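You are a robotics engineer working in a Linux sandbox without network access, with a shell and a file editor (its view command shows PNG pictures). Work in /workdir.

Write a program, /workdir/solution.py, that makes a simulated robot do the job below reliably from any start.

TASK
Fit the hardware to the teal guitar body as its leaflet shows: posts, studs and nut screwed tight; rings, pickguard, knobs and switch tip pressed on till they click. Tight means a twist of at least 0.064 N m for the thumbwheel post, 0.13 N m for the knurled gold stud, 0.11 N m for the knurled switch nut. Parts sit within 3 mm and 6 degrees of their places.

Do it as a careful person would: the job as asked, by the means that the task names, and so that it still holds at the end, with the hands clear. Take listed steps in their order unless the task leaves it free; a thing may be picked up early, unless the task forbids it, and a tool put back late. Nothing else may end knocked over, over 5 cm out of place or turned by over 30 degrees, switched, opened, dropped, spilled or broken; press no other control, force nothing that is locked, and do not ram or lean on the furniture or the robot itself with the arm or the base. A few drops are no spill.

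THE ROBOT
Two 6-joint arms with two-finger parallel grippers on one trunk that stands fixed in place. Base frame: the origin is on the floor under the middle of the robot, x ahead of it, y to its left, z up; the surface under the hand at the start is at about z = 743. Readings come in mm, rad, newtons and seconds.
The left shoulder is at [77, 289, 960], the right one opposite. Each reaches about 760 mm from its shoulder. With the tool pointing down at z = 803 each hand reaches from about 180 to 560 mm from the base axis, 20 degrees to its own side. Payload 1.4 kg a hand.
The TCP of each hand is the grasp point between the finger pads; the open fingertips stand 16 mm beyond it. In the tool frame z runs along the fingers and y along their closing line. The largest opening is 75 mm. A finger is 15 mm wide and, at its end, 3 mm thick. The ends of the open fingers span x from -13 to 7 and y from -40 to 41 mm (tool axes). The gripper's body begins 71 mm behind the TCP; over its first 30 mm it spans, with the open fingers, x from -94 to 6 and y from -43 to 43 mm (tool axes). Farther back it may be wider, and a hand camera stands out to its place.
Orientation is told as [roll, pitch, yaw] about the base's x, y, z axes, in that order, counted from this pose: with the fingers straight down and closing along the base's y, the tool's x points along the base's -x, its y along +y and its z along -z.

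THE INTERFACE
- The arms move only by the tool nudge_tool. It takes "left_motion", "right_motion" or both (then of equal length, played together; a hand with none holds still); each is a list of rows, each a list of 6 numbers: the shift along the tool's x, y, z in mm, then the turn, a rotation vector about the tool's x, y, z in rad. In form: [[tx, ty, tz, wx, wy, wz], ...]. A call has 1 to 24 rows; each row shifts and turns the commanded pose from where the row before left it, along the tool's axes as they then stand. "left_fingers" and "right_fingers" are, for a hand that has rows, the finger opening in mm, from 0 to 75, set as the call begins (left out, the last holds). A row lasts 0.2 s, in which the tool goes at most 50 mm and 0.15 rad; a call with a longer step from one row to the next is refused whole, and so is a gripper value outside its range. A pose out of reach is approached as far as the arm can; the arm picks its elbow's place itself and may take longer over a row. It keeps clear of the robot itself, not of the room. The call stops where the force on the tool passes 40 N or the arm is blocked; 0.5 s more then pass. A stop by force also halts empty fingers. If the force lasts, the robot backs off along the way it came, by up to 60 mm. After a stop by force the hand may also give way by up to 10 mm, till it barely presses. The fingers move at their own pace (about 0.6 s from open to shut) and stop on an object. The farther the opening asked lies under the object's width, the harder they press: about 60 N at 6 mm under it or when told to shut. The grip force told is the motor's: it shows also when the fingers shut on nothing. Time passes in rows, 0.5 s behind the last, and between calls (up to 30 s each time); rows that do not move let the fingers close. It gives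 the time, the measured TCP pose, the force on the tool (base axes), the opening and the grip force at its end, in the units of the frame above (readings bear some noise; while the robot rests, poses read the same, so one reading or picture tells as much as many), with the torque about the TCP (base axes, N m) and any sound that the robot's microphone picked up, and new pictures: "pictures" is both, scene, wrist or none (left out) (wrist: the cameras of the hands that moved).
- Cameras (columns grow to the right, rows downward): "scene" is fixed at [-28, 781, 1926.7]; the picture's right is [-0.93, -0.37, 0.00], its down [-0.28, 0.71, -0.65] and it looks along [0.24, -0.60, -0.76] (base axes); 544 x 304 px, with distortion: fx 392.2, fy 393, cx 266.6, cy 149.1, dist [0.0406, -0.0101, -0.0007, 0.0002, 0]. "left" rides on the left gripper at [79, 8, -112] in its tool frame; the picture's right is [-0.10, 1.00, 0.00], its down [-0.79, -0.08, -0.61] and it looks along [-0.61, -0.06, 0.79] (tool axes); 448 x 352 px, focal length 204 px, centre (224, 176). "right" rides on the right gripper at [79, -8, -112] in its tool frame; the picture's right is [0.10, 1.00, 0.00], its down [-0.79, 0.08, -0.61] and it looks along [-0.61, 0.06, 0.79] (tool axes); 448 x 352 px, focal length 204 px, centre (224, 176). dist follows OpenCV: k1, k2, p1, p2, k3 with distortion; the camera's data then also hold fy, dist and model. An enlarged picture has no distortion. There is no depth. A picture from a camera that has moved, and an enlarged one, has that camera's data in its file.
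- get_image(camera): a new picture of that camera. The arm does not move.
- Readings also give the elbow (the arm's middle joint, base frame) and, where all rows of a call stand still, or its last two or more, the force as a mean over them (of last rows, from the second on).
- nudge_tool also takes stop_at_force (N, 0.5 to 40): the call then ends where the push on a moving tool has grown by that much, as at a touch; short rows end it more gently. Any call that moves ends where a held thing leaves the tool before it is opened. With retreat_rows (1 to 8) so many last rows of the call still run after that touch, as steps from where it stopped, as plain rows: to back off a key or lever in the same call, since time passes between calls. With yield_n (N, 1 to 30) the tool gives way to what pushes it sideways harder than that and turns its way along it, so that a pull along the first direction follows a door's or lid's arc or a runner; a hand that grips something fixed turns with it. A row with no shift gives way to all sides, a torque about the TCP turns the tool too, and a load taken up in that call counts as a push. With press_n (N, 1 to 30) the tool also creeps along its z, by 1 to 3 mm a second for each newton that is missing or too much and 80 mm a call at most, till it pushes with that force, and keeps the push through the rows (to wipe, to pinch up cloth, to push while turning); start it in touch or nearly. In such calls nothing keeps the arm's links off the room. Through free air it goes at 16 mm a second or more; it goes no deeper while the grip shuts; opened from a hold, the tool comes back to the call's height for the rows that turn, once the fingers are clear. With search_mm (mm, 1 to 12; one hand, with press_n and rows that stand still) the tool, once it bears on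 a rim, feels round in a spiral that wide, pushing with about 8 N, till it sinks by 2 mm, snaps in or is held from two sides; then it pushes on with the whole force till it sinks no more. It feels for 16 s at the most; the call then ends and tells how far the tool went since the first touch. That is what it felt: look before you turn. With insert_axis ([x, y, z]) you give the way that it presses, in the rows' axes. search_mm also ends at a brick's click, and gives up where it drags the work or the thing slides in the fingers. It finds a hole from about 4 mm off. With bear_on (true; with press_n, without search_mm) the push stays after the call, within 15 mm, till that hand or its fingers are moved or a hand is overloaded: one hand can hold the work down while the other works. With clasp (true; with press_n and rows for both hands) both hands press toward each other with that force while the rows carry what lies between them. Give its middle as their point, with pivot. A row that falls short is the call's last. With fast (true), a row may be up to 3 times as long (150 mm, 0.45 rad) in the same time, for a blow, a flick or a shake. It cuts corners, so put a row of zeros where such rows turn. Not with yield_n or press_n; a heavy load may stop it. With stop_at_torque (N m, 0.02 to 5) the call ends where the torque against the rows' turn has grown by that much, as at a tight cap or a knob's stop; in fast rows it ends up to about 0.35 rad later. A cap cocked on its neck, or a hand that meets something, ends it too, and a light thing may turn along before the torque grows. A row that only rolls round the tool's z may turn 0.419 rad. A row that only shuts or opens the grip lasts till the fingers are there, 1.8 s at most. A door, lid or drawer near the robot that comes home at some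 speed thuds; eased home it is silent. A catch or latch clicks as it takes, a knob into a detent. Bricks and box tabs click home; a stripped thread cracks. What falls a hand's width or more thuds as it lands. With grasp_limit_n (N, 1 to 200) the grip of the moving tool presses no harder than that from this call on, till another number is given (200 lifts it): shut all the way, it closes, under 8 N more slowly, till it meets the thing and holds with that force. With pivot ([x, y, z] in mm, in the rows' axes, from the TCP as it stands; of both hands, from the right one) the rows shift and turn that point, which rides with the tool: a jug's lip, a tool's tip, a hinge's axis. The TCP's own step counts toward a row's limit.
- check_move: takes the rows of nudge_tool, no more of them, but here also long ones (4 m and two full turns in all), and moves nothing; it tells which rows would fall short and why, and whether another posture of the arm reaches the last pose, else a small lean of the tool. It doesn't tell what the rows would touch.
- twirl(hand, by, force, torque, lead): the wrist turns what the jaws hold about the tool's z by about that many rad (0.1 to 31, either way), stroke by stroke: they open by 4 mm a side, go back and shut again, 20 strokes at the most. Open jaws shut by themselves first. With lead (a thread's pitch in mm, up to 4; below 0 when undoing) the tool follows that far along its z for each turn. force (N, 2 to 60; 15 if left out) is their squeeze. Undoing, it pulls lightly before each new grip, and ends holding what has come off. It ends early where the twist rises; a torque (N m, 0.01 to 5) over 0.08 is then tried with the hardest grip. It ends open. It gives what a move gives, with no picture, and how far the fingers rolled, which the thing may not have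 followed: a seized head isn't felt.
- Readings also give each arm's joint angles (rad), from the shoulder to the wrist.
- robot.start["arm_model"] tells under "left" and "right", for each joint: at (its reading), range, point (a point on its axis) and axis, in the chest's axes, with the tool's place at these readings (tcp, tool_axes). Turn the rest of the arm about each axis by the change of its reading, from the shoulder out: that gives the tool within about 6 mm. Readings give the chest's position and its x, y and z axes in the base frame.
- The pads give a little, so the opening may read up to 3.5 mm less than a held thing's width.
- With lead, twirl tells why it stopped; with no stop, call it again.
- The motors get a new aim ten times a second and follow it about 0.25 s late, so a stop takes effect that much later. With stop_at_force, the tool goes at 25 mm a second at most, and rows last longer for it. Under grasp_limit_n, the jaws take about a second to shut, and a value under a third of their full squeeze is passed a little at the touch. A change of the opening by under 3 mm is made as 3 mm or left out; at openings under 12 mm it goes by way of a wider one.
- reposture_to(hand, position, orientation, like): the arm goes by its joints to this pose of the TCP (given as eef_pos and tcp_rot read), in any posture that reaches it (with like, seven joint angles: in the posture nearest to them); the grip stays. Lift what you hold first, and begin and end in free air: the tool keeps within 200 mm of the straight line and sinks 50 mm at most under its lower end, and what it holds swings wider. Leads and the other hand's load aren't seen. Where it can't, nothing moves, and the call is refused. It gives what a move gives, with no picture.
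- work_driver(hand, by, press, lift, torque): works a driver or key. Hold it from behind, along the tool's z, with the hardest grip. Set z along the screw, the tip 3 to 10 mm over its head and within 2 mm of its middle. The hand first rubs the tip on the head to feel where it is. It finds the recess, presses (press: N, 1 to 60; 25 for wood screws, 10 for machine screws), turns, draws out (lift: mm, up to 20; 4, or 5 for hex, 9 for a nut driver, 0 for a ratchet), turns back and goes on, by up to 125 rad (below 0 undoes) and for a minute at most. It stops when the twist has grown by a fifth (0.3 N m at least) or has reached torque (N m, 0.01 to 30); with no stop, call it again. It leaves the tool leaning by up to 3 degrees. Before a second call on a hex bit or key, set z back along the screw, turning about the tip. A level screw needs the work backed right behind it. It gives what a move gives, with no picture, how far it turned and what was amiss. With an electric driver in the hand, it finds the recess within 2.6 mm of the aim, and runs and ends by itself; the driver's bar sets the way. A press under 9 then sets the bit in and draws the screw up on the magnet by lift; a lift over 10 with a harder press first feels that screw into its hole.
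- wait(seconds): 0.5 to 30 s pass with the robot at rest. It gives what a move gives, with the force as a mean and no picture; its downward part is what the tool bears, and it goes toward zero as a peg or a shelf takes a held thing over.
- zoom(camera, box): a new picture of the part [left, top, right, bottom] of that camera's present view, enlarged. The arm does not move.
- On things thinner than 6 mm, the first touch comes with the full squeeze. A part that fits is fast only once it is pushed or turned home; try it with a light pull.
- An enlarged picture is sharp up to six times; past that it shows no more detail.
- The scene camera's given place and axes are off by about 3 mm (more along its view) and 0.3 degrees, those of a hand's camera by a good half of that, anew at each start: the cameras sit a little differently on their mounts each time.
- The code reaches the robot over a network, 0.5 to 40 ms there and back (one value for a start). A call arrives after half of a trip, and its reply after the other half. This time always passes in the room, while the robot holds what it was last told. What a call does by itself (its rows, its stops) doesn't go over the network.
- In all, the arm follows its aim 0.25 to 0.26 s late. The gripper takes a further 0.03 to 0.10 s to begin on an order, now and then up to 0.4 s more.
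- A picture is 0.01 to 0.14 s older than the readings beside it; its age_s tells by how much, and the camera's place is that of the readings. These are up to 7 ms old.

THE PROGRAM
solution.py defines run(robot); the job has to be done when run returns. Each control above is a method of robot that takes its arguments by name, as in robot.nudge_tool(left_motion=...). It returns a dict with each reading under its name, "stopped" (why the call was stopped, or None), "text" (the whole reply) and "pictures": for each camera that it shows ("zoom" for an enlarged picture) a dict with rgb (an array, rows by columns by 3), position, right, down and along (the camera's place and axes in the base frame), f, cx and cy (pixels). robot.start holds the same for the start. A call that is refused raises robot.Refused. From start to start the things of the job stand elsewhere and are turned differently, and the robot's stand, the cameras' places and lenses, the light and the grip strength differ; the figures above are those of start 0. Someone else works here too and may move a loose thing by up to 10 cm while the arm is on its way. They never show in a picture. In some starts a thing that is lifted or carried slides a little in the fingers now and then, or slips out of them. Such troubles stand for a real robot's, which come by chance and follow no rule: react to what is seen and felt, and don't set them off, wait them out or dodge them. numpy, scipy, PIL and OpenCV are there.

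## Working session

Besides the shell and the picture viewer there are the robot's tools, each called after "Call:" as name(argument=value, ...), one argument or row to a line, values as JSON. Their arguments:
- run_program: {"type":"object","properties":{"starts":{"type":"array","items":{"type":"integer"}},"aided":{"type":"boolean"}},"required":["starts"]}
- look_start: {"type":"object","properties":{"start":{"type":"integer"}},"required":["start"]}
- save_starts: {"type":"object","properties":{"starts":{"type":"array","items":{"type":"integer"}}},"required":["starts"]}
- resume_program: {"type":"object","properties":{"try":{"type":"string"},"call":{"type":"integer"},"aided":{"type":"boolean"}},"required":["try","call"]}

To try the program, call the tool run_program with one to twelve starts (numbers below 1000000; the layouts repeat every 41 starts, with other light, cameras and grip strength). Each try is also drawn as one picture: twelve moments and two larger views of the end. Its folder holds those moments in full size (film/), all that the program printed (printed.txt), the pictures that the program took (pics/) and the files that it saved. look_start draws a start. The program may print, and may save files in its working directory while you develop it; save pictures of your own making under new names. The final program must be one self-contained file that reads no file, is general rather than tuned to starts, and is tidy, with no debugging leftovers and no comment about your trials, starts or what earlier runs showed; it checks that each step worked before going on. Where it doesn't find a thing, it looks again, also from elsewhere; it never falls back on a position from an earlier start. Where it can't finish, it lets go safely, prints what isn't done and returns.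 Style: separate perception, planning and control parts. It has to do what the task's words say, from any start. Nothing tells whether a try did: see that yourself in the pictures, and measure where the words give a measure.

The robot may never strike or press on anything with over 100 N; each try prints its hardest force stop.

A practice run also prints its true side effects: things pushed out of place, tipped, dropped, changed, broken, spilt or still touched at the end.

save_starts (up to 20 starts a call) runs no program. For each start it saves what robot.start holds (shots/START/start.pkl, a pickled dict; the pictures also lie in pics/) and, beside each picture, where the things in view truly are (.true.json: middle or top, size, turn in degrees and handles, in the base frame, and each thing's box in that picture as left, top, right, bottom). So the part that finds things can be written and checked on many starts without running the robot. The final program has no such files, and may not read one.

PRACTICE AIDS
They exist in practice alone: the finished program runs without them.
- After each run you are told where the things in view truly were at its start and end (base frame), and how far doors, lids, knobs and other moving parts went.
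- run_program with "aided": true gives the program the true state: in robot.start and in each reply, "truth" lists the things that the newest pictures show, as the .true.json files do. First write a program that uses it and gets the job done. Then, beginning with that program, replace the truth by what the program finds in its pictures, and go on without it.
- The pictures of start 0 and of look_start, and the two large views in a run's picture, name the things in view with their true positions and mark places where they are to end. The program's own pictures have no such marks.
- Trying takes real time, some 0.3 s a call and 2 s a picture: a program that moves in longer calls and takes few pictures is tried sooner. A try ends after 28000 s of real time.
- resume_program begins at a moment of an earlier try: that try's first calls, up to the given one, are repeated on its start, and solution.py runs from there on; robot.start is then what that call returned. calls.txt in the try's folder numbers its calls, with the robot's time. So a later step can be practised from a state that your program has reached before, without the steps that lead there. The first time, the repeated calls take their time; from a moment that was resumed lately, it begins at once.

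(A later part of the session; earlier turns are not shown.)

```bash
cd /workdir && cat src/30_fitting.py src/35_colours.py src/37_parts.py
```

```text
# =====================================================================================================
# PERCEPTION 1: fitting known shapes to the edges in pictures
# =====================================================================================================

CONTRAST = np.array([[0.25, 0.3, 0.15], [1.1, -1.1, 0.0], [0.4, 0.4, -0.8]], np.float32)


def tones_of(rgb):
    """Logarithmic brightness and hue, in which an edge is as strong in shade as in light."""
    return np.log(rgb + 40) @ CONTRAST.T


def sample(image, pixels):
    """Bilinear look-up at picture coordinates, in which a pixel's middle lies at a half."""
    grid = (np.asarray(pixels, np.float32) - 0.5).reshape(len(pixels), -1, 2)
    values = cv2.remap(image, grid, None, cv2.INTER_LINEAR, borderMode=cv2.BORDER_REPLICATE)
    return values.reshape(pixels.shape[:-1] + image.shape[2:])


class Picture:
    """A picture with its camera; the camera's x is the picture's right, its y down and its z the view."""

    def __init__(self, rgb, f, centre, camera, hand=()):
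        self.rgb, self.f, self.centre, self.camera, self.hand = rgb, f, np.asarray(centre, float), camera, list(hand)
        self.size = np.array(rgb.shape[1::-1])
        self.eye = origin(camera)

    @cached_property
    def smooth(self):
        return cv2.GaussianBlur(self.rgb.astype(np.float32), (0, 0), 0.7)

    @cached_property
    def tones(self):
        return tones_of(self.smooth)

    @cached_property
    def pyramid(self):
        return [cv2.resize(self.rgb, None, fx=0.5 ** k, fy=0.5 ** k, interpolation=cv2.INTER_AREA) for k in range(4)]

    @cached_property
    def clear(self):
        return self.clear_of(self.hand)

    def clear_of(self, solids):
        """Where the solids are not, at a quarter of the size."""
        mask = np.ones(self.size[::-1] // 4, np.float32)
        for solid in solids:
            if self.depth(solid.middle) > 0:
                cv2.fillConvexPoly(mask, cv2.convexHull(np.int32(np.clip(self.project(solid.corners) / 4, -3e3, 3e3))), 0)
        return cv2.erode(mask, None, iterations=1 + int(self.f / 200))

    def depth(self, points):
        return (points - self.eye) @ self.camera[:3, 2]

    def project(self, points):
        local = (points - self.eye) @ self.camera[:3, :3]
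        return self.centre + self.f * local[..., :2] / np.maximum(local[..., 2:], 1e-3)

    def rays(self, pixels):
        flat = (np.asarray(pixels, float) - self.centre) / self.f
        return flat @ self.camera[:3, :2].T + self.camera[:3, 2]

    def on_level(self, pixels, z):
        rays = self.rays(pixels)
        return self.eye + rays * (z - self.eye[2]) / np.minimum(rays[..., 2:], -1e-3)

    def shows(self, points, margin=3):
        pixels = self.project(points)
        return ((pixels > margin) & (pixels < self.size - margin)).all(-1)

    def restaged(self, camera, middle, half, per_px):
        """What a camera in the same place, turned another way, shows of so many mm round a point."""
        size = 2 * np.int32(np.ones(2) * half / per_px)
        local = apply(inverse(camera), middle)
        view = Picture(np.zeros((*size[::-1], 0)), local[2] / per_px, size / 2 - local[:2] / per_px, camera, self.hand)
        points = self.eye + view.rays(np.dstack(np.meshgrid(*[np.arange(n) + 0.5 for n in size])))
        pixels = np.clip(self.project(points), -1e4, 1e4)
        level = int(np.clip(np.log2(self.f / max(self.depth(middle), 50) * per_px) + 0.3, 0, 3))
        view.rgb = sample(self.pyramid[level], pixels / 2 ** level)
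        view.filled = self.shows(points, 0) & (sample(self.clear, pixels / 4) > 0.5)
        return view

    def from_above(self, middle, half, per_px):
        return self.restaged(shift(self.eye) @ np.diag([1.0, -1, -1, 1]), middle, half, per_px)

    def toward(self, middle, half, per_px):
        camera = turn_about(self.eye, swing(self.camera[:3, 2], middle - self.eye)) @ self.camera
        return self.restaged(camera, middle, half, per_px)

    def across(self, points, tangents):
        """Where edge points lie in the picture, and the directions across the edges there."""
        pixels = self.project(points)
        return pixels, unit(self.project(points + 0.1 * tangents) - pixels) @ [[0, -1], [1, 0]]


def pieced_together(whole, tiles):
    """One picture from enlarged parts of a view, each brought to the exposure of the whole."""
    zoom = tiles[0].f / whole.f
    low = max((tile.size[1] - tile.centre[1]) / zoom for tile in tiles) + whole.centre[1]
    size = int(whole.size[0] * zoom) // 8 * 8, int(low * zoom) // 8 * 8
    canvas = cv2.resize(whole.rgb, None, fx=zoom, fy=zoom)[:size[1], :size[0]].copy()
    for tile in tiles:
        scale = zoom * whole.f / tile.f
        place = np.c_[scale * np.eye(2), zoom * whole.centre - scale * tile.centre + (scale - 1) / 2]
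        under = cv2.warpAffine(canvas, place, tuple(tile.size.tolist()), flags=cv2.WARP_INVERSE_MAP)
        gain = np.median((under[::6, ::6] + 1.0) / (tile.rgb[::6, ::6] + 1.0), axis=(0, 1))
        cv2.warpAffine(np.uint8(np.clip(tile.rgb * gain, 0, 255)), place, size, canvas, borderMode=cv2.BORDER_TRANSPARENT)
    return Picture(canvas, zoom * whole.f, zoom * whole.centre, whole.camera, whole.hand)


class Sighting:
    """A fitted pose, the share of its outline that the pictures confirm, and how much of it was in view (mm)."""

    def __init__(self, pose, support=0.0, seen=0.0, spread=None):
        self.pose, self.support, self.seen = pose, support, seen
        self.spread = np.full(6, np.inf) if spread is None else spread


def edge_candidates(picture, pixels, normals, reach):
    """Offsets and strengths of the strongest steps in tone along each normal."""
    steps = np.arange(-reach - 2, reach + 3, dtype=float)
    line = pixels[:, None] + steps[None, :, None] * normals[:, None]
    along = (normals @ [[0, 1], [-1, 0]])[:, None]
    left, middle, right = (sample(picture.smooth, line + k * along) for k in (-1.5, 0, 1.5))
    profile = (left + middle + right) / 3
    tones = tones_of(profile)
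    slope = np.linalg.norm((profile[:, 2:] - profile[:, :-2]) @ CONTRAST.T * [2.5, 1, 1], axis=2)
    contrast = np.linalg.norm(tones[:, 3:-1] - tones[:, 1:-3], axis=2)
    askew = np.linalg.norm(tones_of(right) - tones_of(left), axis=2)[:, 2:-2] / 1.5
    before, here, after = slope[:, :-2], slope[:, 1:-1], slope[:, 2:]
    strength = np.where((here >= before) & (here > after), np.maximum(contrast - askew, 0), 0)
    offset = steps[2:-2] + np.clip(0.5 * (before - after) / np.minimum(before - 2 * here + after, -1e-6), -0.5, 0.5)
    best = np.argsort(-strength, axis=1)[:, :4]
    return np.take_along_axis(offset, best, 1), np.take_along_axis(strength, best, 1)


class Matches:
    """The visible edge points of a shape, each with the picture edges found near it."""

    def __init__(self, shape, pose, pictures, screens, reach):
        parts = []
        for picture in pictures:
            points, tangents, sizes = shape.outline_from(pose, picture.eye, [*screens, *picture.hand], picture.shows)
            if len(points):
                pixels, normals = picture.across(points, tangents)
                scale = picture.f / picture.depth(points)
                axes = picture.camera[:3, :3]
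                slopes = (normals @ axes[:, :2].T - np.outer(((pixels - picture.centre) * normals).sum(1) / picture.f,
                                                             axes[:, 2])) * scale[:, None]
                span = np.linalg.norm(picture.project(points + sizes[:, None] * tangents) - pixels, axis=1)
                parts.append((points, slopes, np.minimum(span, 6), sizes, *edge_candidates(picture, pixels, normals, reach)))
        self.count = sum(len(p[0]) for p in parts)
        if self.count:
            self.points, self.slopes, self.span, self.sizes, self.offsets, strengths = map(np.concatenate, zip(*parts))
            self.trust = strengths ** 3 / (strengths ** 3 + 0.035 ** 3)
            self.appeal = self.trust * np.minimum(strengths, 0.3) ** 0.5

    def choose(self, moved, width):
        """For edge points moved so far across (px): the offsets of their likeliest edges, and how well those fit."""
        near = 1 / (1 + ((self.offsets - moved[:, None]) / width) ** 2) ** 2
        pick = np.arange(self.count), np.argmax(self.appeal * np.sqrt(near), axis=1)
        return self.offsets[pick], (self.trust * near)[pick]


def fit(shape, pose, pictures, screens=(), loose=(5.0, 0.1), reaches=(8, 4, 3), anchor=None, pivot=None):
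    """Refine a pose on the pictures' edges.

    loose tells how far the pose may be off the anchor (itself, unless given): mm and rad, as one figure
    each or per base axis, or else a 6 x 6 information matrix. Turns are about the pivot.
    """
    anchor = pose if anchor is None else anchor
    pivot = shape.middle if pivot is None else pivot
    prior = loose if len(loose) == 6 else np.diag(np.r_[np.ones(3) * loose[0], np.ones(3) * loose[1]] ** -2)
    for reach in reaches:
        matches = Matches(shape, pose, pictures, screens, reach)
        if matches.count < 8:
            return Sighting(pose)
        centre = apply(pose, pivot)
        jacobian = np.c_[matches.slopes, np.cross(matches.points - centre, matches.slopes)]
        astray = np.r_[centre - apply(anchor, pivot), rotvec(pose @ inverse(anchor))]
        step = np.zeros(6)
        for width in np.geomspace(reach, max(1.2, reach / 4), 5):
            offsets, weights = matches.choose(jacobian @ step, width)
            weighted = jacobian.T * weights * matches.span / 3
            information = weighted @ jacobian + prior
            step = np.linalg.solve(information, weighted @ offsets - prior @ astray)
        pose = shift(step[:3]) @ turn_about(centre, step[3:]) @ pose
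    support = np.average(matches.choose(jacobian @ step, 2.2)[1], weights=matches.span)
    return Sighting(pose, float(support), float(matches.sizes.sum()), np.sqrt(np.diag(np.linalg.inv(information))))


class EdgeField:
    """How much edge of each direction a picture has near each place, at a reduced scale."""

    def __init__(self, picture, scale):
        self.picture, self.scale = picture, min(scale, 1.0)
        tones = cv2.resize(picture.tones, None, fx=self.scale, fy=self.scale, interpolation=cv2.INTER_AREA)
        gx, gy = (cv2.Scharr(tones, cv2.CV_32F, *d, scale=1 / 16) for d in ((1, 0), (0, 1)))
        xx, xy, yy = (gx * gx).sum(2), (gx * gy).sum(2), (gy * gy).sum(2)
        power = xx + yy
        self.cos = (xx - yy) / (power + 0.07 ** 2)
        self.sin = 2 * xy / (power + 0.07 ** 2)

    def slide(self, shape, pose, screens, reach, colours=None):
        """Slide a shape across the view, by up to reach (mm), to where it matches best: (score, pose)."""
        picture, screens = self.picture, [*screens, *self.picture.hand]
        points, tangents, sizes = shape.outline_from(pose, picture.eye, screens, lambda p: picture.shows(p, -60))
        if len(points) < 8:
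            return -1.0, pose
        pick = np.searchsorted(np.cumsum(sizes), np.linspace(0, sizes.sum(), 152)[1:-1])
        pixels, normals = picture.across(points[pick], tangents[pick])
        per_mm = self.scale * picture.f / np.median(picture.depth(points))
        span = int(reach * per_mm) + 1
        score = (self.gather(self.cos, pixels, normals[:, 0] ** 2 - normals[:, 1] ** 2, span)
                 + self.gather(self.sin, pixels, 2 * normals[:, 0] * normals[:, 1], span)) / len(pick)
        if colours is not None:
            spots, kinds = shape.patches_from(pose, picture.eye, screens)
            for kind in set(kinds):
                chosen = spots[kinds == kind]
                score += 0.4 * self.gather(colours[..., kind], picture.project(chosen), np.ones(len(chosen)), span) / len(spots)
        offsets = (np.arange(-span, span + 1) / span) ** 2
        score -= 0.03 * (offsets[:, None] + offsets[None])
        row, column = np.unravel_index(np.argmax(score), score.shape)
        return float(score[row, column]), shift(picture.camera[:3, :2] @ [column - span, row - span] / per_mm) @ pose

    def gather(self, image, pixels, weights, span):
        pad = 2 * span + 1
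        padded = np.pad(image, pad)
        corner = np.clip(np.floor(pixels * self.scale).astype(int) + pad - span, 0, np.array(padded.shape[::-1]) - pad)
        windows = np.lib.stride_tricks.sliding_window_view(padded, (pad, pad))
        return np.tensordot(weights.astype(np.float32), windows[corner[:, 1], corner[:, 0]], 1)
# =====================================================================================================
# PERCEPTION 2: colours, and finding the body
# =====================================================================================================

def chroma(rgb):
    """Logarithms of red over green and of blue over green."""
    logs = np.log(np.asarray(rgb, np.float32) + 8)
    return logs[..., ::2] - logs[..., 1:2]


def match_body(pose, picture, reach):
    """Fit the body in one picture from a guess that may be off by reach (mm) and some degrees."""
    field = EdgeField(picture, 60 / picture.f)
    guesses = [field.slide(BODY, shift(Z * rise) @ pose @ turn(Z * yaw), (), reach)
               for yaw in (-0.05, 0, 0.05) for rise in (-12, 0, 12)]
    reaches = [max(3, round(r * picture.f / 400)) for r in (36, 24, 16, 8, 4, 3)]
    best = sorted(guesses, key=lambda guess: -guess[0])[:2]
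    return max((fit(BODY, guess, [picture], (), (30, 0.1), reaches) for _, guess in best), key=lambda s: s.support)


def find_body(picture):
    """Look for the body anywhere before the robot, turned any way."""
    view = picture.from_above(np.array([400, 0, BODY_LEVEL]), (600, 760), 5)
    hue = chroma(view.rgb)
    teal = np.where((hue[..., 0] < -0.4) & (hue[..., 1] > -0.08), 1, -0.5).astype(np.float32) * view.filled
    guesses = []
    for yaw in np.arange(0, 2 * np.pi, 0.07):
        rim = apply(turn(Z * yaw), np.c_[BODY_RIM, np.zeros(len(BODY_RIM))])[:, :2] * [1, -1]
        stencil = cv2.fillPoly(np.zeros((100, 100), np.float32), [np.int32(rim / 5 + 50)], 1)
        _, score, _, corner = cv2.minMaxLoc(cv2.matchTemplate(teal, stencil, cv2.TM_CCORR))
        guesses.append((score, yaw, view.on_level(np.add(corner, 50), BODY_LEVEL)))
    _, yaw, place = max(guesses, key=lambda guess: guess[0])
    return match_body(shift(place) @ turn(Z * yaw), picture, 30)


def fit_arms(views):
    """Find the errors in the joints' readings, and the body's pose, from views of the body.

    views holds, for each arm, pairs of read angles and the camera's pose in the body's frame.
    """
    arms = [arm for arm in views if views[arm]]
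    angles, camera = views[arms[0]][0]
    rough = upright(forward(arms[0].base, angles) @ arms[0].mount @ inverse(camera))
    rough[2, 3] = BODY_LEVEL
    expected = np.r_[100, 100, 1.5, 1, ([0.035] * 6 + [0.008] * 6 + [0.004]) * len(arms)]

    def unpack(x):
        x = x * expected
        return shift(x[:3]) @ rough @ turn(Z * x[3]), dict(zip(arms, x[4:].reshape(-1, 13)))

    def misfit(x):
        body, errors = unpack(x)
        rows = [x]
        for arm, error in errors.items():
            read, cameras = (np.array(column) for column in zip(*views[arm]))
            cameras[:, :3, 3] *= 1 + error[12]
            felt = forward(arm.base, read + error[:6] + error[6:12] * (read - USUAL_ANGLES))
            seen = body @ cameras @ inverse(arm.mount)
            turned = Rotation.from_matrix(seen[:, :3, :3] @ felt[:, :3, :3].transpose(0, 2, 1)).as_rotvec()
            rows += [(seen - felt)[:, :3, 3].ravel(), 200 * turned.ravel()]
        return np.concatenate(rows)

    return unpack(least_squares(misfit, np.zeros(len(expected)), loss="soft_l1", f_scale=3, x_scale="jac").x)


def fit_mount(picture, mount, opening):
    """The camera's true place on its hand, from where it sees the fingers."""
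    own = Picture(picture.rgb, picture.f, picture.centre, mount)
    sighting = fit(fingers_shape(opening), np.eye(4), [own], (), (2, 1e-4), (16, 10, 6, 4, 3), pivot=Z * 10)
    say('mount', sighting.support, origin(sighting.pose))  #D
    return inverse(sighting.pose) @ mount if sighting.support > 0.5 else mount
# =====================================================================================================
# PERCEPTION 3: finding the parts
# =====================================================================================================

# For each colour, its range in redness, blueness and brightness (logarithms, against the table's green).
COLOUR_RANGES = np.array([
    [(-0.08, 0.08), (-0.14, 0.09), (-1.5, 0.6)], [(0.20, 0.37), (-0.17, 0.07), (-0.3, 2)],
    [(0.33, 0.53), (-2.0, -0.42), (-1.3, 2)], [(0.54, 2.0), (-2.0, -0.35), (-1.3, 2)],
    [(0.15, 0.34), (0.04, 0.30), (-4, -0.45)], [(0.15, 0.33), (0.05, 0.30), (-0.1, 2)],
    [(-3, -0.12), (0.10, 2), (-2, 2)]], np.float32)
COLOUR_BLUR = np.array([0.05, 0.08, 0.25], np.float32)


class Palette:
    """Tells colours apart in one picture, whose cast and exposure it takes from the green table."""

    def __init__(self, picture):
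        shades = self.shades(picture.pyramid[2].reshape(-1, 3))
        green = (np.abs(shades[:, :2] + [0.2, 0.24]) < [0.11, 0.15]).all(1)
        usual = np.array([-0.18, -0.23, np.log(125)], np.float32)
        self.green = np.median(shades[green], axis=0) if green.mean() > 0.06 else usual

    @staticmethod
    def shades(rgb):
        return np.concatenate([chroma(rgb), np.log(np.float32(rgb[..., 1:2]) + 8)], -1)

    def __call__(self, rgb):
        """How well each pixel goes with each colour, from 0 to 1."""
        shades = (self.shades(rgb) - self.green)[..., None, :]
        beyond = (shades - np.clip(shades, COLOUR_RANGES[..., 0], COLOUR_RANGES[..., 1])) / COLOUR_BLUR
        likeness = np.exp(-(beyond ** 2).sum(-1))
        likeness[..., CREAM] = np.maximum(likeness[..., CREAM], 0.8 * (rgb[..., :2].min(-1) > 235))
        return likeness


class Find:
    """A part as seen in a picture; its merit tells how well both edges and colours agree."""

    def __init__(self, kind, sighting, picture, palette, screens=()):
        self.kind, self.pose, self.support, self.merit = kind, sighting.pose, sighting.support, 0.0
        self.middle = apply(self.pose, kind.shape.middle)
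        spots, colours = kind.shape.patches_from(self.pose, picture.eye, [*screens, *picture.hand])
        shown = picture.shows(spots)
        self.share = sighting.seen / max(kind.shape.outline_from(self.pose, picture.eye)[2].sum(), 1)
        self.hue = 0.6
        if shown.sum() > 2:
            likeness = palette(sample(picture.smooth, picture.project(spots[shown])))
            self.hue = likeness[np.arange(len(likeness)), colours[shown]].mean()
        self.merit = self.support * (0.55 + 0.45 * min(self.hue / 0.8, 1)) * min(0.5 + self.share / 1.6, 1)


def resting(kind, place, yaw=0.0, tipped=0.0):
    """The pose of a part that rests on a level surface, its middle over a place on it."""
    pose = turn(Z * yaw) @ turn(Y * tipped)
    return shift(place - np.r_[apply(pose, kind.shape.middle)[:2], apply(pose, kind.shape.corners)[:, 2].min()]) @ pose


def locate(kind, guesses, picture, palette, reach, loose, screens=(), tries=1):
    """The best fit of a part from guesses that may be off by reach (mm) across the view."""
    shape = kind.shape
    middle = apply(guesses[0], shape.middle)
    if picture.depth(middle) < 40:
        return Find(kind, Sighting(guesses[0]), picture, palette)
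    grain = 0.35 + shape.radius / 55
    coarse, fine = (picture.toward(middle, shape.radius + reach + 4, per_px) for per_px in (grain, grain / 2))
    field, colours = EdgeField(coarse, 1), palette(coarse.rgb)
    slid = sorted((field.slide(shape, guess, screens, reach, colours) for guess in guesses), key=lambda s: -s[0])
    finds = []
    for _, guess in slid[:tries]:
        sighting = fit(shape, guess, [fine], screens, loose, (6, 3, 2))
        if picture.f / picture.depth(middle) > 2.5 / grain:
            sharp = fit(shape, sighting.pose, [picture], screens, loose, (4, 3), anchor=guess)
            sighting.pose = sharp.pose
        finds.append(Find(kind, sighting, picture, palette, screens))
    return max(finds, key=lambda find: find.merit)


def variations(kind, pose, yaws=(), leans=()):
    """A pose, and others turned about the vertical or leaning all ways."""
    middle = apply(pose, kind.shape.middle)
    turns = [Z * yaw * sign for yaw in yaws for sign in (-1, 1) if kind.folds or lean(pose) > 0.2]
    turns += [np.r_[way, 0] for angle in leans for way in circle(angle, sides=8)]
    return [pose] + [turn_about(middle, vector) @ pose for vector in turns]


def stencil(kind, pose, per_px):
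    """A part's shadow from above as a filter that answers 1 to its colour within and none around."""
    size = 2 * int((kind.shape.radius + 8) / per_px) + 1
    mask = np.zeros((size, size), np.uint8)
    for solid in kind.shape.solids:
        corners = apply(pose, solid.corners)[:, :2] * [1, -1] / per_px + size // 2
        cv2.fillConvexPoly(mask, cv2.convexHull(np.int32(corners.round())), 1)
    rim = cv2.dilate(mask, None, iterations=3) - cv2.dilate(mask, None)
    return np.float32(mask / mask.sum() - 0.7 * rim / rim.sum())


def likely_places(kind, view, colours, allowed, level, tipped):
    """Poses at which the view from above has a patch of a part's colour and outline."""
    per_px = (view.eye[2] - level) / view.f
    paint = np.float32(colours[..., kind.colours].max(-1) * view.filled)
    steps = 1 if not (kind.folds or tipped) else 12 if not kind.folds else 32
    yaws = (np.arange(steps) * 2 * np.pi / steps)[:steps // (kind.folds or 1)]
    scores = np.array([cv2.filter2D(paint, -1, stencil(kind, resting(kind, 0 * Z, yaw, tipped), per_px)) for yaw in yaws])
    best, poses = np.float32(scores.max(0) * allowed), []
    rise = apply(resting(kind, 0 * Z, 0, tipped), kind.shape.middle)[2] * 1.2
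    while len(poses) < 6:
        _, score, _, (column, row) = cv2.minMaxLoc(best)
        if score < 0.27:
            break
        place = view.on_level([column + 0.5, row + 0.5], level + rise) - Z * rise
        poses.append(resting(kind, place, yaws[scores[:, row, column].argmax()], tipped))
        cv2.circle(best, (column, row), int(0.75 * kind.shape.radius / per_px + 3), 0, -1)
    return poses


def search(kinds, picture, level, wanted, screens=(), toppled=False):
    """All that looks like one of these parts on a level; wanted tells for places on it whether to look there."""
    palette = Palette(picture)
    corners = np.clip(picture.on_level([(0, 0), (1, 0), (0, 1), (1, 1)] * picture.size, level), [100, -900, 0], [950, 900, 2e3])
    view = picture.from_above((corners.min(0) + corners.max(0)) / 2, np.ptp(corners, axis=0)[:2] / 2 + 10, 2.0)
    colours = palette(view.rgb)
    allowed = view.filled & wanted(view.on_level(np.dstack(np.meshgrid(*map(np.arange, view.size))), level))
    finds = []
    for kind in kinds:
        for tipped in [0, *kind.lying] if toppled else [0]:
            for pose in likely_places(kind, view, colours, allowed, level, tipped):
                guesses = variations(kind, pose, (0.06, 0.12, 0.2) if kind.folds else (0.25, 0.5, np.pi / 2, np.pi),
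                                     (0.3, 0.6) if toppled and not tipped else ())
                if kind is PICKGUARD:
                    guesses += [shift(unit(picture.eye - origin(pose)) * 15) @ guess for guess in guesses]
                finds.append(locate(kind, guesses, picture, palette, 5 + kind.shape.radius / 6,
                                    ((6, 6, 2), 0.2 if toppled else (0.015, 0.015, 0.2)), screens, 1 + toppled))
    return [find for find in finds if find.merit > 0.45]
```

```bash
cd /workdir && cat src/40_bench.py src/45_closeup.py
```

```text
# =====================================================================================================
# PERCEPTION 4: what lies where on the bench, and how high things stand there
# =====================================================================================================

CELL, GRID_CORNER, GRID_SIZE = 2.0, np.array([-60.0, -860.0]), np.array([500, 880])
GRID = GRID_CORNER + CELL * np.dstack(np.meshgrid(*map(np.arange, GRID_SIZE), indexing="ij"))
RACK_HEIGHT, CLUTTER_HEIGHT, TALL = 13.5, 28.0, 600.0
STAND_SLOPE = 2.0     # the leaflets' stands, behind the body and to its left, lean back
MAT = oblong(470, 340, x=-38)
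TRUNK_FRONT, TRUNK_TOP = 105.0, 930.0


def cells(points):
    index = np.clip(np.rint((points[..., :2] - GRID_CORNER) / CELL), 0, GRID_SIZE - 1).astype(np.int32)
    return index[..., 0], index[..., 1]


def disc(radius):
    return cv2.getStructuringElement(cv2.MORPH_ELLIPSE, (2 * round(radius / CELL) + 1,) * 2)


def footprint(outline):
    return cv2.fillPoly(np.zeros(GRID_SIZE, np.uint8), [np.stack(cells(outline)[::-1], 1)], 1) > 0


def grown(mask, radius):
    return cv2.distanceTransform(np.uint8(~mask), cv2.DIST_L2, 5) * CELL <= radius


def shrunk(mask, radius):
    return ~grown(~mask, radius)


class Relief:
    """Heights on the grid."""

    def __init__(self, heights, solids=()):
        heights = np.float32(heights).copy()
        for solid in solids:
            corners = np.stack(cells(solid.corners)[::-1], 1)
            low, high = corners.min(0), corners.max(0) + 1
            window = heights[low[1]:high[1], low[0]:high[0]]
            top = cv2.fillConvexPoly(np.zeros_like(window), cv2.convexHull(corners - low), solid.corners[:, 2].max())
            np.maximum(window, top, out=window)
        self.maps = {0: heights}

    def widened(self, margin):
        if margin not in self.maps:
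            self.maps[margin] = cv2.dilate(self.maps[0], disc(margin))
        return self.maps[margin]

    def clearance(self, points, margin):
        """How high a set of points is over everything within a margin of them."""
        return (points[..., 2] - self.widened(margin)[cells(points)]).min(-1)


class Part:
    """One piece of hardware. It has no pose while it is not known where it is, and a seat once it is fitted."""

    def __init__(self, kind, pose=None):
        self.kind, self.pose, self.seat = kind, pose, None
        self.fast = False    # clicked on or in its thread: not to be pulled at

    @property
    def middle(self):
        return apply(self.pose, self.kind.shape.middle)

    @property
    def solids(self):
        return [] if self.pose is None else self.kind.shape.placed(self.pose)


def overlap(a, b):
    """Whether two parts or finds cannot both be where they seem to be."""
    small, large = sorted((a, b), key=lambda thing: thing.kind.shape.radius)
    if large.kind is RING and small.kind.shape.radius < 25:
        return False
    outline = cv2.convexHull(np.float32(apply(large.pose, large.kind.shape.corners)[:, :2]))[:, 0]
    return inside(outline, small.middle) > -2


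def assign(parts, finds, least):
    """Give parts the poses of the finds that suit them best, taken all together."""
    places = []
    for find in sorted(finds, key=lambda f: -f.merit - 0.003 * f.kind.shape.radius):
        place = next((place for place in places if overlap(place[0], find)), None)
        if place is None:
            places.append([find])
        elif find.kind.shape.radius > 0.6 * place[0].kind.shape.radius:
            place.append(find)
    options = [[[find for find in place if find.kind is part.kind] for place in places] for part in parts]
    scores = np.array([[sum(w * find.merit for w, find in zip((1, 0.1), fitting)) for fitting in row] for row in options])
    for row, column in zip(*linear_sum_assignment(np.maximum(scores.reshape(len(parts), -1), least), maximize=True)):
        if scores[row, column] > least:
            parts[row].pose = options[row][column][0].pose
            say('  assigned', parts[row].kind.name, scores[row, column], parts[row].middle, lean(parts[row].pose))  #D


class Bench:
    """All that is known of the workplace."""

    def __init__(self, body):
        self.body, self.table = body, body[2, 3] - BODY_HEIGHT
        self.parts = [Part(kind) for kind, _ in STEPS]
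        self.mistaken = []
        self.seen, self.green, self.covered = np.zeros((3, *GRID_SIZE), bool)
        self.ground = np.full(GRID_SIZE, self.table + CLUTTER_HEIGHT)
        self.guitar = Shape().add(BODY, np.eye(4))

    @property
    def missing(self):
        return [part for part in self.parts if part.pose is None]

    def solids(self, without=None):
        return [solid for part in self.parts if part is not without for solid in part.solids]

    def around(self, part, place, radius=70):
        """The solids near a place, other than a part's own."""
        solids = self.solids(part) + BODY.placed(self.body) + [BODY_SLAB.moved(self.body)]
        return [solid for solid in solids if length(solid.middle - place) < radius + solid.radius]

    def beside(self, part):
        """The solids near a part that rise above its foot."""
        foot = apply(part.pose, part.kind.shape.corners)[:, 2].min()
        return [s for s in self.around(part, part.middle, part.kind.shape.radius + 12) if s.corners[:, 2].max() > foot + 2.5]

    def on_body(self, outline):
        return apply(self.body, np.c_[outline, np.zeros(len(outline))])

    def move_body(self, pose):
        self.body = pose
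        for part in self.parts:
            if part.seat is not None:
                part.pose = pose @ part.seat

    def record_fitted(self, part, seat):
        """A part that is fast becomes a landmark on the body; one with some play only hides what is behind it."""
        part.seat, part.pose = seat, self.body @ seat
        if part.kind.torque or part.kind.clicks:
            self.guitar.add(part.kind.shape, seat)
        else:
            self.guitar.solids += part.kind.shape.placed(seat)

    def take_stock(self, pictures, least=0.5, on_body=False):
        """Look for the missing parts: first standing as they should, then lying any way."""
        top = footprint(self.on_body(body_rim()))
        areas = [(self.table, ~top & (GRID[..., 0] > 150) & (GRID[..., 0] < 830))] + [(self.body[2, 3], top)] * on_body
        finds = []
        for toppled, enough in ((False, 0.72), (True, least)):
            kinds = list(dict.fromkeys(part.kind for part in self.missing))
            if not kinds:
                return
            for picture, (level, area) in product(pictures, areas):
                finds += search(kinds, picture, level, lambda points, area=area: area[cells(points)], self.solids(), toppled)
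            assign(self.missing, [find for find in finds if self.is_news(find)], enough)

    def is_news(self, find):
        """Whether a find is more than a part that is known, or something that has been mistaken for one before."""
        known = [part for part in self.parts if part.pose is not None] + [p for p in self.mistaken if p.kind is find.kind]
        return not any(overlap(find, part) for part in known)

    def chart(self, pictures):
        """Work out the heights of everything but the guitar and its parts, from where the table is not bare."""
        points = np.dstack([GRID, np.full(GRID_SIZE, self.table)])
        for picture in pictures:
            pixels = np.clip(picture.project(points), -1e4, 1e4) / 4
            seen = picture.shows(points) & (sample(picture.clear, pixels) > 0.5)
            green = sample(np.float32(Palette(picture)(picture.pyramid[2])[..., GREEN]), pixels) > 0.3
            self.seen |= seen
            self.green |= seen & green
            self.covered |= seen & ~green & (sample(picture.clear_of(self.solids()), pixels) > 0.5)
        mat = footprint(self.on_body(MAT))
        bare = grown(shrunk(self.green, 4), 4) | mat
        tall = grown(shrunk(~bare, 48), 64) & ~bare
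        near, far = cells(np.array([[150, 0], [340, 0]]))[0]
        table_begins = near + (~tall[near:far]).argmax(0)
        before_table = (np.arange(GRID_SIZE[0])[:, None] < table_begins) & (~tall[near:far]).any(0)
        things = grown(shrunk(self.covered & ~bare & ~tall, 3), 3)
        _, labels, boxes, _ = cv2.connectedComponentsWithStats(np.uint8(grown(things, 10)))
        heights = np.where(boxes[:, 2:4].max(1) * CELL > 160, RACK_HEIGHT, CLUTTER_HEIGHT)[labels]
        set_back = GRID[..., 0] - np.maximum.accumulate(np.where(tall, -TALL, GRID[..., 0]))
        leaning = np.where(GRID[..., 1] > self.body[1, 3] - 250, np.minimum(CLUTTER_HEIGHT + STAND_SLOPE * set_back, TALL), TALL)
        self.ground = self.table + np.select([before_table, tall, things], [0, leaning, heights], 0)

    def relief(self, without=None):
        heights = np.where(footprint(self.on_body(body_rim())), self.body[2, 3], self.ground)
        heights = np.maximum(heights, np.where(GRID[..., 0] < TRUNK_FRONT, TRUNK_TOP, 0))
        return Relief(heights, BODY.placed(self.body) + self.solids(without))

    def free_spots(self, part):
        """Places, some way apart, on the table or the body's top where a part can be put down with room round it."""
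        heights = self.relief(part).widened(0)
        top = footprint(self.on_body(body_rim())) & ~footprint(self.on_body(oblong(330, 96, x=5)))
        flat = (self.green & (heights < self.table + 0.5)) | (shrunk(top, 4) & (heights < self.body[2, 3] + 0.5))
        room = cv2.distanceTransform(np.uint8(flat), cv2.DIST_L2, 5) * CELL - part.kind.shape.radius
        room = np.where((GRID[..., 0] < 620) & (np.abs(GRID[..., 1]) < 620), np.minimum(room, 30), 0)
        spots = []
        while room.max() > 6:
            cell = np.unravel_index(room.argmax(), room.shape)
            spots.append(np.r_[GRID[cell], heights[cell]])
            cv2.circle(room, (int(cell[1]), int(cell[0])), int(55 / CELL), 0, -1)
        return spots
# =====================================================================================================
# PERCEPTION 5: close looks with a hand's camera
# =====================================================================================================

def sight_part(arm, bench, part, reach, least=0.45):
    """Look at a loose part that may be reach (mm) from where it is thought to be; return the picture."""
    kind, far = part.kind, reach > 6
    picture = arm.picture_of(apply(part.pose, kind.shape.corners), reach + 8)
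    screens = bench.around(part, part.middle)
    guesses = variations(kind, part.pose, (0.06,) * far)
    find = locate(kind, guesses, picture, Palette(picture), reach, (4, 0.05) if far else (1.5, 0.03), screens)
    say('  part', reach, 'sup', find.support, 'hue', find.hue, 'merit', find.merit, 'moved', find.middle - part.middle, 'lean', lean(find.pose), 'foot', find.pose[2, 3] - bench.table)  #D
    keep('part', picture, kind=kind.name, pose=find.pose, guess=part.pose, tool=arm.tool, reach=reach)  #D
    if find.merit < least:
        raise Lost(f"the {kind.name} is not where it was")
    part.pose = settled(kind, find.pose)
    return picture


def settled(kind, pose):
    """A pose that leans by no more than the pictures can tell, set upright."""
    middle = apply(pose, kind.shape.middle)
    return turn_about(middle, swing(pose[:3, 2], Z)) @ pose if lean(pose) * kind.shape.radius < 1.0 else pose


def sight_grip(arm, loose=0.5, screens=()):
    """Measure how the held part sits in the fingers, where it may have slid or turned; return the picture."""
    kind, tool = arm.held.kind, arm.tool
    if arm.empty:
        raise Lost(f"the {kind.name} has slipped out of the fingers")
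    picture = arm.picture_of(apply(tool @ arm.grip, kind.shape.corners), 7)
    axes = np.kron(np.eye(2), tool[:3, :3])
    prior = axes @ np.diag((loose * np.array([1, 0.6, 1, 0.015, 0.05, 0.015])) ** -2) @ axes.T
    per_mm = picture.f / 145
    reaches = [round(reach * per_mm) for reach in (3, 1.6, 0.9) if reach < 2 * loose] + [4, 3]
    sighting = fit(kind.shape, tool @ arm.grip, [picture], screens, prior, reaches)
    if sighting.support < 0.75:
        turns = [Y * angle for angle in np.arange(-4, 5) * 0.12] + [Z * angle for angle in (-0.36, -0.24, -0.12, 0.12, 0.24, 0.36)]
        guesses = [tool @ turn_about(PAD, vector) @ arm.grip for vector in turns]
        slid = locate(kind, guesses, picture, Palette(picture), 9, prior * (loose / 4) ** 2, screens, 3)
        slid = fit(kind.shape, slid.pose, [picture], screens, prior, reaches)
        say('  slid?', sighting.support, slid.support)  #D
        if slid.support > sighting.support + 0.08:
            sighting = slid
    say('  grip', 'sup', sighting.support, 'change', six(inverse(arm.grip) @ inverse(tool) @ sighting.pose), 'y', apply(inverse(tool) @ sighting.pose, kind.shape.middle))  #D
    keep('grip', picture, kind=kind.name, pose=sighting.pose, guess=tool @ arm.grip, tool=tool)  #D
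    if sighting.support < 0.25:
        raise Trouble(f"it is not clear how the {kind.name} sits in the fingers")
    arm.grip, arm.held.pose = inverse(tool) @ sighting.pose, sighting.pose
    return picture


def sight_body(arm, bench, place, loose, close=(), screens=()):
    """Measure the body's pose round a place on it."""
    picture = arm.picture_of(apply(bench.body, [place]), 75)
    guess = bench.body
    if loose > 2:
        guess = EdgeField(picture, 150 / picture.f).slide(bench.guitar, guess, screens, 3 * loose)[1]
    level = turn_about(apply(guess, place), swing(guess[:3, 2], Z)) @ guess
    sighting = fit(bench.guitar, guess, [picture], screens, (loose, (0.006, 0.006, 0.02)), (9, 5, 3), level, place)
    if close:
        sighting = fit(bench.guitar, sighting.pose, [picture, *close], screens, (loose, (0.006, 0.006, 0.02)), (3,), level, place)
    say('  body', 'sup', sighting.support, 'moved', apply(sighting.pose, place) - apply(bench.body, place), np.degrees(rotvec(sighting.pose @ inverse(level))), 'sd', sighting.spread[:3])  #D
    keep('body', picture, pose=sighting.pose, guess=guess, tool=arm.tool)  #D
    if sighting.support < 0.35:
        raise Trouble("the body is not where it was")
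    bench.move_body(sighting.pose)
```

```bash
cd /workdir && cat src/50_planning.py
```

```text
# =====================================================================================================
# PLANNING: which hand takes a part how, where it is put down on the way, and the paths between
# =====================================================================================================

PAD = np.array([-0.3, 0, 11.5])     # the middle of a fingertip's pad
FINGERTIP = np.array([(-4.8, 0, 16.3), (5.0, 0, 16.3)])
PICK_GAP, RELEASE_GAP = 5.0, 2.5    # between each open finger and the part
LOWEST_WAY = BODY_LEVEL - 25        # things that are not charted may be so high
MOVE_COST = 4.0                     # of putting a part down and taking it again
VIEWING_LINE = np.array([0.3, 0, -0.954])    # in the tool's axes: to the camera, from what it sees best


def points_on(solid, pitch):
    """Points on a solid's surface, about a pitch apart."""
    shares = np.array([(i, j, 24 - i - j) for i in range(25) for j in range(25 - i)]) / 24
    points = np.vstack([solid.corners, *(shares @ solid.corners[ConvexHull(solid.corners).simplices])])
    spaced = np.unique(np.rint(points / pitch), axis=0, return_index=True)[1]
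    return points[np.union1d(spaced, np.arange(len(solid.corners)))]


FINGER_POINTS = np.vstack([points_on(FINGERS[1][0], 7), points_on(FINGERS[1][1], 25)])
TIP_POINTS = np.array([point for point in points_on(FINGERS[1][0], 1.6) if point[2] > 2])
BULK_POINTS = np.vstack([points_on(solid, 40) for solid in (
    PALM, Solid([(x, y, z) for x in (-90, 4) for y in (-42, 42) for z in (-210, -101)]),
    Solid([(79 + x, y, -112 + z) for x, z in ((5, 11), (-13, -3), (3, -23.4), (21, -9.4)) for y in (-25, 25)]))])
WRIST_POINTS = np.array([(x, y, z) for x in (-92, -30, 34) for y in (-33, 33) for z in (42, 106)]
                        + [(x, y, z) for x in (-34, 34) for y in (-45, 45) for z in (-36, 42)], float)


def finger_points(opening, points=FINGER_POINTS):
    one = points + Y * np.minimum(opening, 75)[..., None, None] / 2
    return np.concatenate([one, one * [1, -1, 1]], -2)


def carried_by(tools, points):
    return points @ np.swapaxes(tools[..., :3, :3], -1, -2) + tools[..., None, :3, 3]


def bulk_points(arm, tools):
    """Points on the hand, its camera and the wrist, for tool poses that are within reach."""
    wrists = joint_frames(arm.base, np.nan_to_num(backward(arm.base, tools)))[3]
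    return np.concatenate([carried_by(tools, BULK_POINTS), carried_by(wrists, WRIST_POINTS)], -2)


def tilt_of(tools):
    return np.arctan2(-tools[..., 2, 0], -tools[..., 2, 2])


def elbow_room(arm, tools):
    """How freely the arm can still move about these poses (rad); a nearly straight elbow counts as a limit."""
    angles = backward(arm.base, tools)
    return np.minimum(leeway(arm.as_read(angles)), np.nan_to_num(angles[..., 2] - 0.38) / 2.5)


def tightness(arm, tools, opening, relief):
    """How near each tool pose is to the arm's limits or to other things; infinite where it cannot be taken."""
    room = elbow_room(arm, tools)
    possible = room > 0.03
    cost = 30 * np.maximum(0.3 - room[possible], 0) ** 2
    fingers = carried_by(tools[possible], finger_points(np.broadcast_to(opening, possible.shape)[possible]))
    bulk = bulk_points(arm, tools[possible])
    for points, margin, headroom, penalty in ((fingers, 0, -1.5, np.inf), (fingers, 2, -1.5, 3), (fingers, 6, -1.5, 0.7),
                                              (bulk, 4, 2, np.inf), (bulk, 12, 7, 3), (bulk, 24, 14, 1)):
        cost += np.where(relief.clearance(points, margin) < headroom, penalty, 0)
    costs = np.full(possible.shape, np.inf)
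    costs[possible] = cost
    return costs


def pose_costs(arm, tools, opening, relief):
    """How awkward it is to hold a part with the tool in each of these poses."""
    tilt, side = tilt_of(tools), np.abs(tools[..., 2, 1])
    sensible = (tilt > -0.85) & (tilt < 1.0) & (side < 0.45)
    costs = np.where(sensible, 4 * tilt ** 2 + 30 * side ** 2, np.inf)
    costs[sensible] += tightness(arm, tools[sensible], np.broadcast_to(opening, costs.shape)[sensible], relief)
    return costs


@cache
def grasps_of(kind):
    """Tool poses in a part's frame, their widths, costs that grow away from its middle, and which are pinches."""
    grasps = []
    for k, (x, y, yaw, width) in enumerate(kind.grips + kind.pinches):
        pinch = k >= len(kind.grips)
        for tilt in np.radians(np.arange(-180, 180, 5 if kind.folds else 4.5)):
            hand = hand_pose(0 * Z, yaw, tilt) @ shift(-PAD)
            height = kind.floor + max(-apply(hand, FINGERTIP)[:, 2].min(), 4)
            cost = np.hypot(x, y) / 12 + 5 * (not 6 < width < 60) + 3 * pinch
            grasps.append((shift(x, y, height) @ hand, width, cost, pinch))
    return [np.array(column) for column in zip(*grasps)]


def look_alikes(kind, pose):
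    """The poses that a part's symmetry makes equal to this one."""
    if not kind.folds and lean(pose) > 0.05:
        pose = pose @ turn(Z * np.arctan2(pose[2, 1], pose[2, 0]))
    count = kind.folds or 24
    return np.array([pose @ turn(Z * 2 * np.pi * k / count) for k in range(count)])


class Station:
    """A pose of a part; for each arm and grasp, the cost of holding it there and the tool pose that does it."""

    def __init__(self, kind, pose, arms, relief, table, fitting=False):
        grasps, widths, grasp_costs, pinches = grasps_of(kind)
        tools = look_alikes(kind, pose)[:, None] @ grasps
        foot = apply(pose, kind.shape.corners)[:, 2].min()
        tools[..., 2, 3] += np.clip(foot + 0.8 * (kind.floor > 0) - carried_by(tools, FINGERTIP)[..., 2].min(-1), 0, 3.5)
        openings = widths + 2 * (RELEASE_GAP if fitting else PICK_GAP)
        afloat = shift(0, 0, max(table - foot, 0)) @ tools
        costs = np.array([pose_costs(arm, afloat, openings, relief) for arm in arms]) + grasp_costs / 2
        if fitting:
            costs += (4 if kind.torque else 15) * tilt_of(tools) ** 2 + np.where(pinches, np.inf, grasp_costs)
        self.pose, self.costs = pose, costs.min(1)
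        self.tools = tools[costs.argmin(1), np.arange(len(grasps))]


class Move:
    """One arm takes a part by a grasp (the tool's pose in the part's frame) and brings it to a target."""

    def __init__(self, arm, grasp, width, target, last):
        self.arm, self.grasp, self.width, self.target, self.last = arm, grasp, width, target, last

    def like(self, other):
        difference = inverse(self.grasp) @ other.grasp
        return self.arm is other.arm and length(rotvec(difference)) < 0.35 and length(origin(difference)) < 25


def resting_poses(bench, part):
    """Poses in which a part might be put down between two moves."""
    kind = part.kind
    ways = [(yaw, 0) for yaw in np.arange(0, 2 * np.pi / (kind.folds or 12), np.pi / 6)]
    if lean(part.pose) > 0.8 and not kind.folds:
        ways += [(yaw, kind.lying[0]) for yaw in np.arange(8) * np.pi / 4 if len(kind.lying)]
    return [resting(kind, spot, *way) for spot in bench.free_spots(part) for way in ways
            if spot[2] < bench.table + 1 or not way[1]]


def next_move(bench, arms, part, goal=None):
    """The first move of the cheapest chain, if there is any, that takes a part to its goal or else out of the way."""
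    kind, relief = part.kind, bench.relief(part)
    start = Station(kind, part.pose, arms, relief, bench.table)
    if np.isinf(start.costs.min()):
        return None
    stations = [] if goal is None else [Station(kind, goal, arms, relief, bench.table, fitting=True)]
    if goal is None or (start.costs + stations[0].costs).min() >= start.costs.min() + stations[0].costs.min() + MOVE_COST:
        stations += [Station(kind, pose, arms, relief, bench.table) for pose in resting_poses(bench, part)]
    if not stations:
        raise Trouble(f"there is no room to put the {kind.name} down")
    costs = np.array([station.costs for station in stations])
    remaining = np.array([length(origin(station.pose) - part.middle) / 400 for station in stations])
    if goal is not None:
        stopover = remaining + MOVE_COST * (2 if kind in (POST, STUD) else 1)
        remaining = np.r_[0, np.full(len(stations) - 1, np.inf)]
        for _ in range(3):
            onward = (costs + remaining[:, None, None]).min(0)
            remaining = np.minimum(remaining, (costs + onward).min((1, 2)) + stopover)
    totals = start.costs + costs + remaining[:, None, None]
    station, arm, grasp = np.unravel_index(totals.argmin(), totals.shape)
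    say('plan', kind.name, 'n', len(stations), 'total', totals.min(), 'pick', start.costs[arm, grasp], 'put', costs[station, arm, grasp], arms[arm].side, 'tilt', tilt_of(start.tools[arm, grasp]), tilt_of(stations[station].tools[arm, grasp]), 'from', part.middle, 'to', station, origin(stations[station].pose), 'mins', start.costs.min(1), costs[0].min(1))  #D
    if np.isinf(totals.min()):
        return None
    return Move(arms[arm], inverse(part.pose) @ start.tools[arm, grasp], grasps_of(kind)[1][grasp], stations[station].pose,
                goal is not None and station == 0)


def best_drag(bench, arm, part):
    """How the shut fingertips draw a part nearer from behind: the tool's first pose in the part's frame, and its way."""
    kind, relief, surroundings = part.kind, bench.relief(), bench.relief(part)
    corners = apply(part.pose, kind.shape.corners)
    foot, top = corners[:, 2].min(), corners[:, 2].max()
    hook = min(apply(part.pose, kind.hooks), key=lambda place: length(place - arm.base))
    outward = np.arctan2(*(hook - arm.base)[1::-1])
    hands = np.array([hand_pose(0 * Z, outward, tilt) @ turn(Z * roll)
                      for tilt in np.arange(0.3, 1.15, 0.06) for roll in np.linspace(-1.6, 1.6, 5)])
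    tips = carried_by(hands, FINGERTIP)
    hands[:, :3, 3] = np.r_[hook[:2], max(top - 6, foot + 0.5)] - np.c_[tips.mean(1)[:, :2], tips[..., 2].min(1)]
    afloat = Z * max(bench.table - foot, 0)
    options = []
    for bend in (0, -0.35, 0.35, -0.7, 0.7):
        inward = apply(turn(Z * (outward + bend)), -X)
        behind = np.arange(0, 42, 3)
        tools = np.array([shift(-inward * gap) @ hands for gap in behind])
        costs = tightness(arm, shift(afloat) @ tools, 0, Relief(relief.widened(0), kind.shape.placed(shift(afloat) @ part.pose)))
        costs += 2 * hands[:, 2, 2] + behind[:, None] / 20 + 2 * abs(bend)
        worst = np.zeros_like(costs)
        for span in (25,) if kind is PICKGUARD else (20, 40, 60):
            worst = np.maximum(worst, tightness(arm, shift(afloat + inward * span) @ tools, 0, surroundings))
            costs += 2 * (surroundings.clearance(corners + afloat + inward * span, 0) < -5) - 1
            gap, hand = np.unravel_index((costs + worst).argmin(), costs.shape)
            options.append(((costs + worst).min(), inverse(part.pose) @ tools[gap, hand], inward * (span + 6)))
    cost, start, way = min(options, key=lambda option: option[0])
    say('drag', kind.name, cost, way, 'tilt', np.arccos(-start[2, 2]), 'side', start[2, 1], apply(start, FINGERTIP).mean(0))  #D
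    if np.isinf(cost):
        raise Trouble(f"the hands have no way to move the {kind.name}")
    return start, way


def handiest(arm, target, relief, gap):
    """Of the poses that are equal to a target, the one to which the arm best brings the part as it holds it."""
    targets = look_alikes(arm.held.kind, target)
    for rise in (0, 2, 5):
        costs = pose_costs(arm, shift(Z * rise) @ targets @ inverse(arm.grip), arm.width + 2 * gap, relief)
        if np.isfinite(costs.min()):
            return targets[costs.argmin()]
    raise Trouble(f"the {arm.held.kind.name} cannot be put there as it is held")


def spare_place(bench, arm):
    """Where an arm can best put down the part that it holds: upright if that can be, else as it is held."""
    part, relief = arm.held, bench.relief(arm.held)
    held = arm.tool @ arm.grip
    corners = apply(held, part.kind.shape.corners)
    as_held = [shift(spot - np.r_[corners.mean(0)[:2], corners[:, 2].min()]) @ held for spot in bench.free_spots(part)]
    poses = resting_poses(bench, part) + as_held
    if not poses:
        raise Trouble(f"there is no room to put the {part.kind.name} down")
    costs = [pose_costs(arm, look_alikes(part.kind, pose) @ inverse(arm.grip), arm.width + 2 * PICK_GAP, relief).min()
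             + length(origin(pose) - origin(held)) / 400 + 5 * lean(pose) for pose in poses]
    return poses[np.argmin(costs)]


def within_reach(arm, tool, rise):
    """A pose so far over another, or as near to that as the arm reaches."""
    inward = unit(np.r_[(arm.base - origin(tool))[:2], 0])
    poses = np.array([shift(Z * rise + inward * way) @ tool for way in range(60)])
    return poses[np.argmax(np.minimum(elbow_room(arm, poses), 0))]


def paced(arm, path, speed):
    """A dense path of angles, cut into rows that are eased in and out; speed is in mm a row."""
    places = forward(arm.base, path)[:, :3, 3]
    steps = np.maximum(np.linalg.norm(np.diff(places, axis=0), axis=1), 300 * np.abs(np.diff(path, axis=0)).max(1))
    along = np.r_[0, np.cumsum(steps + 1e-6)]
    return np.column_stack([np.interp(eased(along[-1] / speed) * along[-1], along, joint) for joint in path.T])


def route(arm, goal, relief, load, opening, speed):
    """Angles that take the tool to a pose: over what is low, and round what is tall."""
    start, end = arm.angles, backward(arm.base, goal)
    if leeway(arm.as_read(end)) < -0.02:
        raise Trouble(f"a pose is out of the {arm.side} arm's reach")
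    tucked = [np.r_[angles[0], 0.25, 1.8, 1.09, 0, 0] for angles in (start, (start + end) / 2, end)]
    options = []
    for vias in ([], tucked[1:2], tucked[:1], tucked[2:], tucked[::2]):
        stops = [start, *vias, end]
        tools = forward(arm.base, np.vstack([np.linspace(a, b, 60) for a, b in zip(stops, stops[1:])]))
        points = np.concatenate([carried_by(tools, np.vstack([finger_points(opening), load])), bulk_points(arm, tools)], 1)
        for margin in (12, 4, 0):
            lift = np.maximum(16 - np.minimum(relief.clearance(points, margin), points[..., 2].min(1) - LOWEST_WAY), 0)
            scrapes = (lift > 200).sum()
            lift[lift > 200] = 0
            lift = np.minimum(np.maximum.accumulate(lift), np.maximum.accumulate(lift[::-1])[::-1])
            window = np.lib.stride_tricks.sliding_window_view
            lift = window(window(np.pad(lift, 16, "edge"), 17).max(1), 17).mean(1)
            raised = tools.copy()
            raised[:, 2, 3] += lift
            path = backward(arm.base, raised)
            if leeway(arm.as_read(path)).min() > -0.15:
                options.append((scrapes * 3 + len(vias) + (12 - margin) / 2, len(options), path))
        if options and min(options)[0] <= len(vias):
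            break
    if not options:
        raise Trouble(f"the {arm.side} arm has no free way")
    path = min(options)[2]
    legs = [np.linspace(start, path[0], 8), path, np.linspace(path[-1], end, 8)]
    return np.vstack([paced(arm, leg, speed) for leg in legs if np.ptp(leg, axis=0).max() > 1e-4] + [end])


def first_free(arm, tools, relief):
    """The first of some tool poses that the arm can take with ease, well over the bench."""
    good = (elbow_room(arm, tools) > 0.08) & (tools[:, 2, 3] > BODY_LEVEL + 65) & (tools[:, 0, 3] > 230)
    if relief is not None:
        good &= relief.clearance(np.concatenate([carried_by(tools, finger_points(75)), bulk_points(arm, tools)], 1), 24) > 20
    if not good.any():
        raise Trouble(f"the {arm.side} arm cannot look from there")
    return tools[good.argmax()]


def viewpoint(arm, eye, yaw, tilt, relief=None):
    """The tool pose nearest to a wished place of its camera that the arm can take."""
    changes = sorted(np.random.default_rng(0).normal(size=(600, 5)) * np.linspace(0, 4, 600)[:, None], key=length)
    tools = np.array([hand_pose(eye + 40 * c[:3], yaw + 0.2 * c[3], tilt + 0.08 * c[4]) for c in changes])
    return first_free(arm, tools @ shift(-origin(arm.mount)), relief)


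def facing(arm, place, distance, roll, relief):
    """A tool pose from which the camera has a place well in view, from as straight above as can be."""
    changes = sorted(np.random.default_rng(0).normal(size=(900, 5)) * np.linspace(0, 4, 900)[:, None], key=length)
    outward = np.arctan2(*(place - arm.base)[1::-1])
    tools = np.array([shift(place + np.r_[8 * c[:2], 0]) @ turn(np.r_[0.15 * c[2:4], 0])
                      @ hand_pose(0 * Z, outward + roll + 0.15 * c[4]) for c in changes])
    return first_free(arm, tools @ shift(distance * VIEWING_LINE - origin(arm.mount)), relief)


def finger_room(tools, width, solids):
    """How far each finger can open from a part (mm) before it comes near one of the solids; below 0 if it has no place."""
    gaps = np.arange(0, 8.5, 0.5)
    points = carried_by(tools[..., None, :, :], finger_points(width + 2 * gaps, TIP_POINTS))
    free = np.ones(points.shape[:-1], bool)
    for solid in solids:
        near = ((points > solid.corners.min(0) - 1) & (points < solid.corners.max(0) + 1)).all(-1)
        free[near] &= solid.gap(points[near]) > 0.5
    return (np.cumprod(free.all(-1), -1).sum(-1) - 1) * 0.5


def turning_grasp(kind, yaw, tilt):
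    hand = hand_pose(0 * Z, yaw, tilt) @ shift(-PAD)
    return shift(Z * (kind.floor - apply(hand, FINGERTIP)[:, 2].min())) @ hand


class Sweep:
    """The widest turn, clockwise from a first yaw of the hand to a last, that an arm can give a part in its thread."""

    def __init__(self, arm, tilt, bench, part, relief):
        yaws = np.arctan2(*(part.middle - arm.base)[1::-1]) + np.arange(2.2, -2.2, -0.045)
        tools = np.array([shift(origin(part.pose)) @ turning_grasp(part.kind, yaw, tilt) for yaw in yaws])
        room = finger_room(shift(-1.5 * Z) @ tools, part.kind.grips[0][3], bench.beside(part))
        good = (room >= 3) & (elbow_room(arm, tools) > 0.06) & (relief.clearance(bulk_points(arm, tools), 12) > 7)
        run = max((run[good[run]] for run in np.split(np.arange(len(yaws)), np.flatnonzero(~good))), key=len)
        self.arm, self.tilt = arm, tilt
        self.first, self.last, self.gap = (yaws[run[0]], yaws[run[-1]], room[run].min()) if len(run) else (0, 0, 0)


def best_sweep(arms, tilts, bench, part):
    relief = bench.relief(part)
    sweep = max((Sweep(arm, tilt, bench, part, relief) for arm in arms for tilt in tilts),
                key=lambda s: (s.first - s.last) * (1 - 0.7 * s.tilt) * (1.15 if s.arm.tool[2, 3] < BODY_LEVEL + 120 else 1))
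    if sweep.first - sweep.last < 0.25:
        raise Trouble(f"the hands have no room to turn the {part.kind.name}")
    return sweep
```

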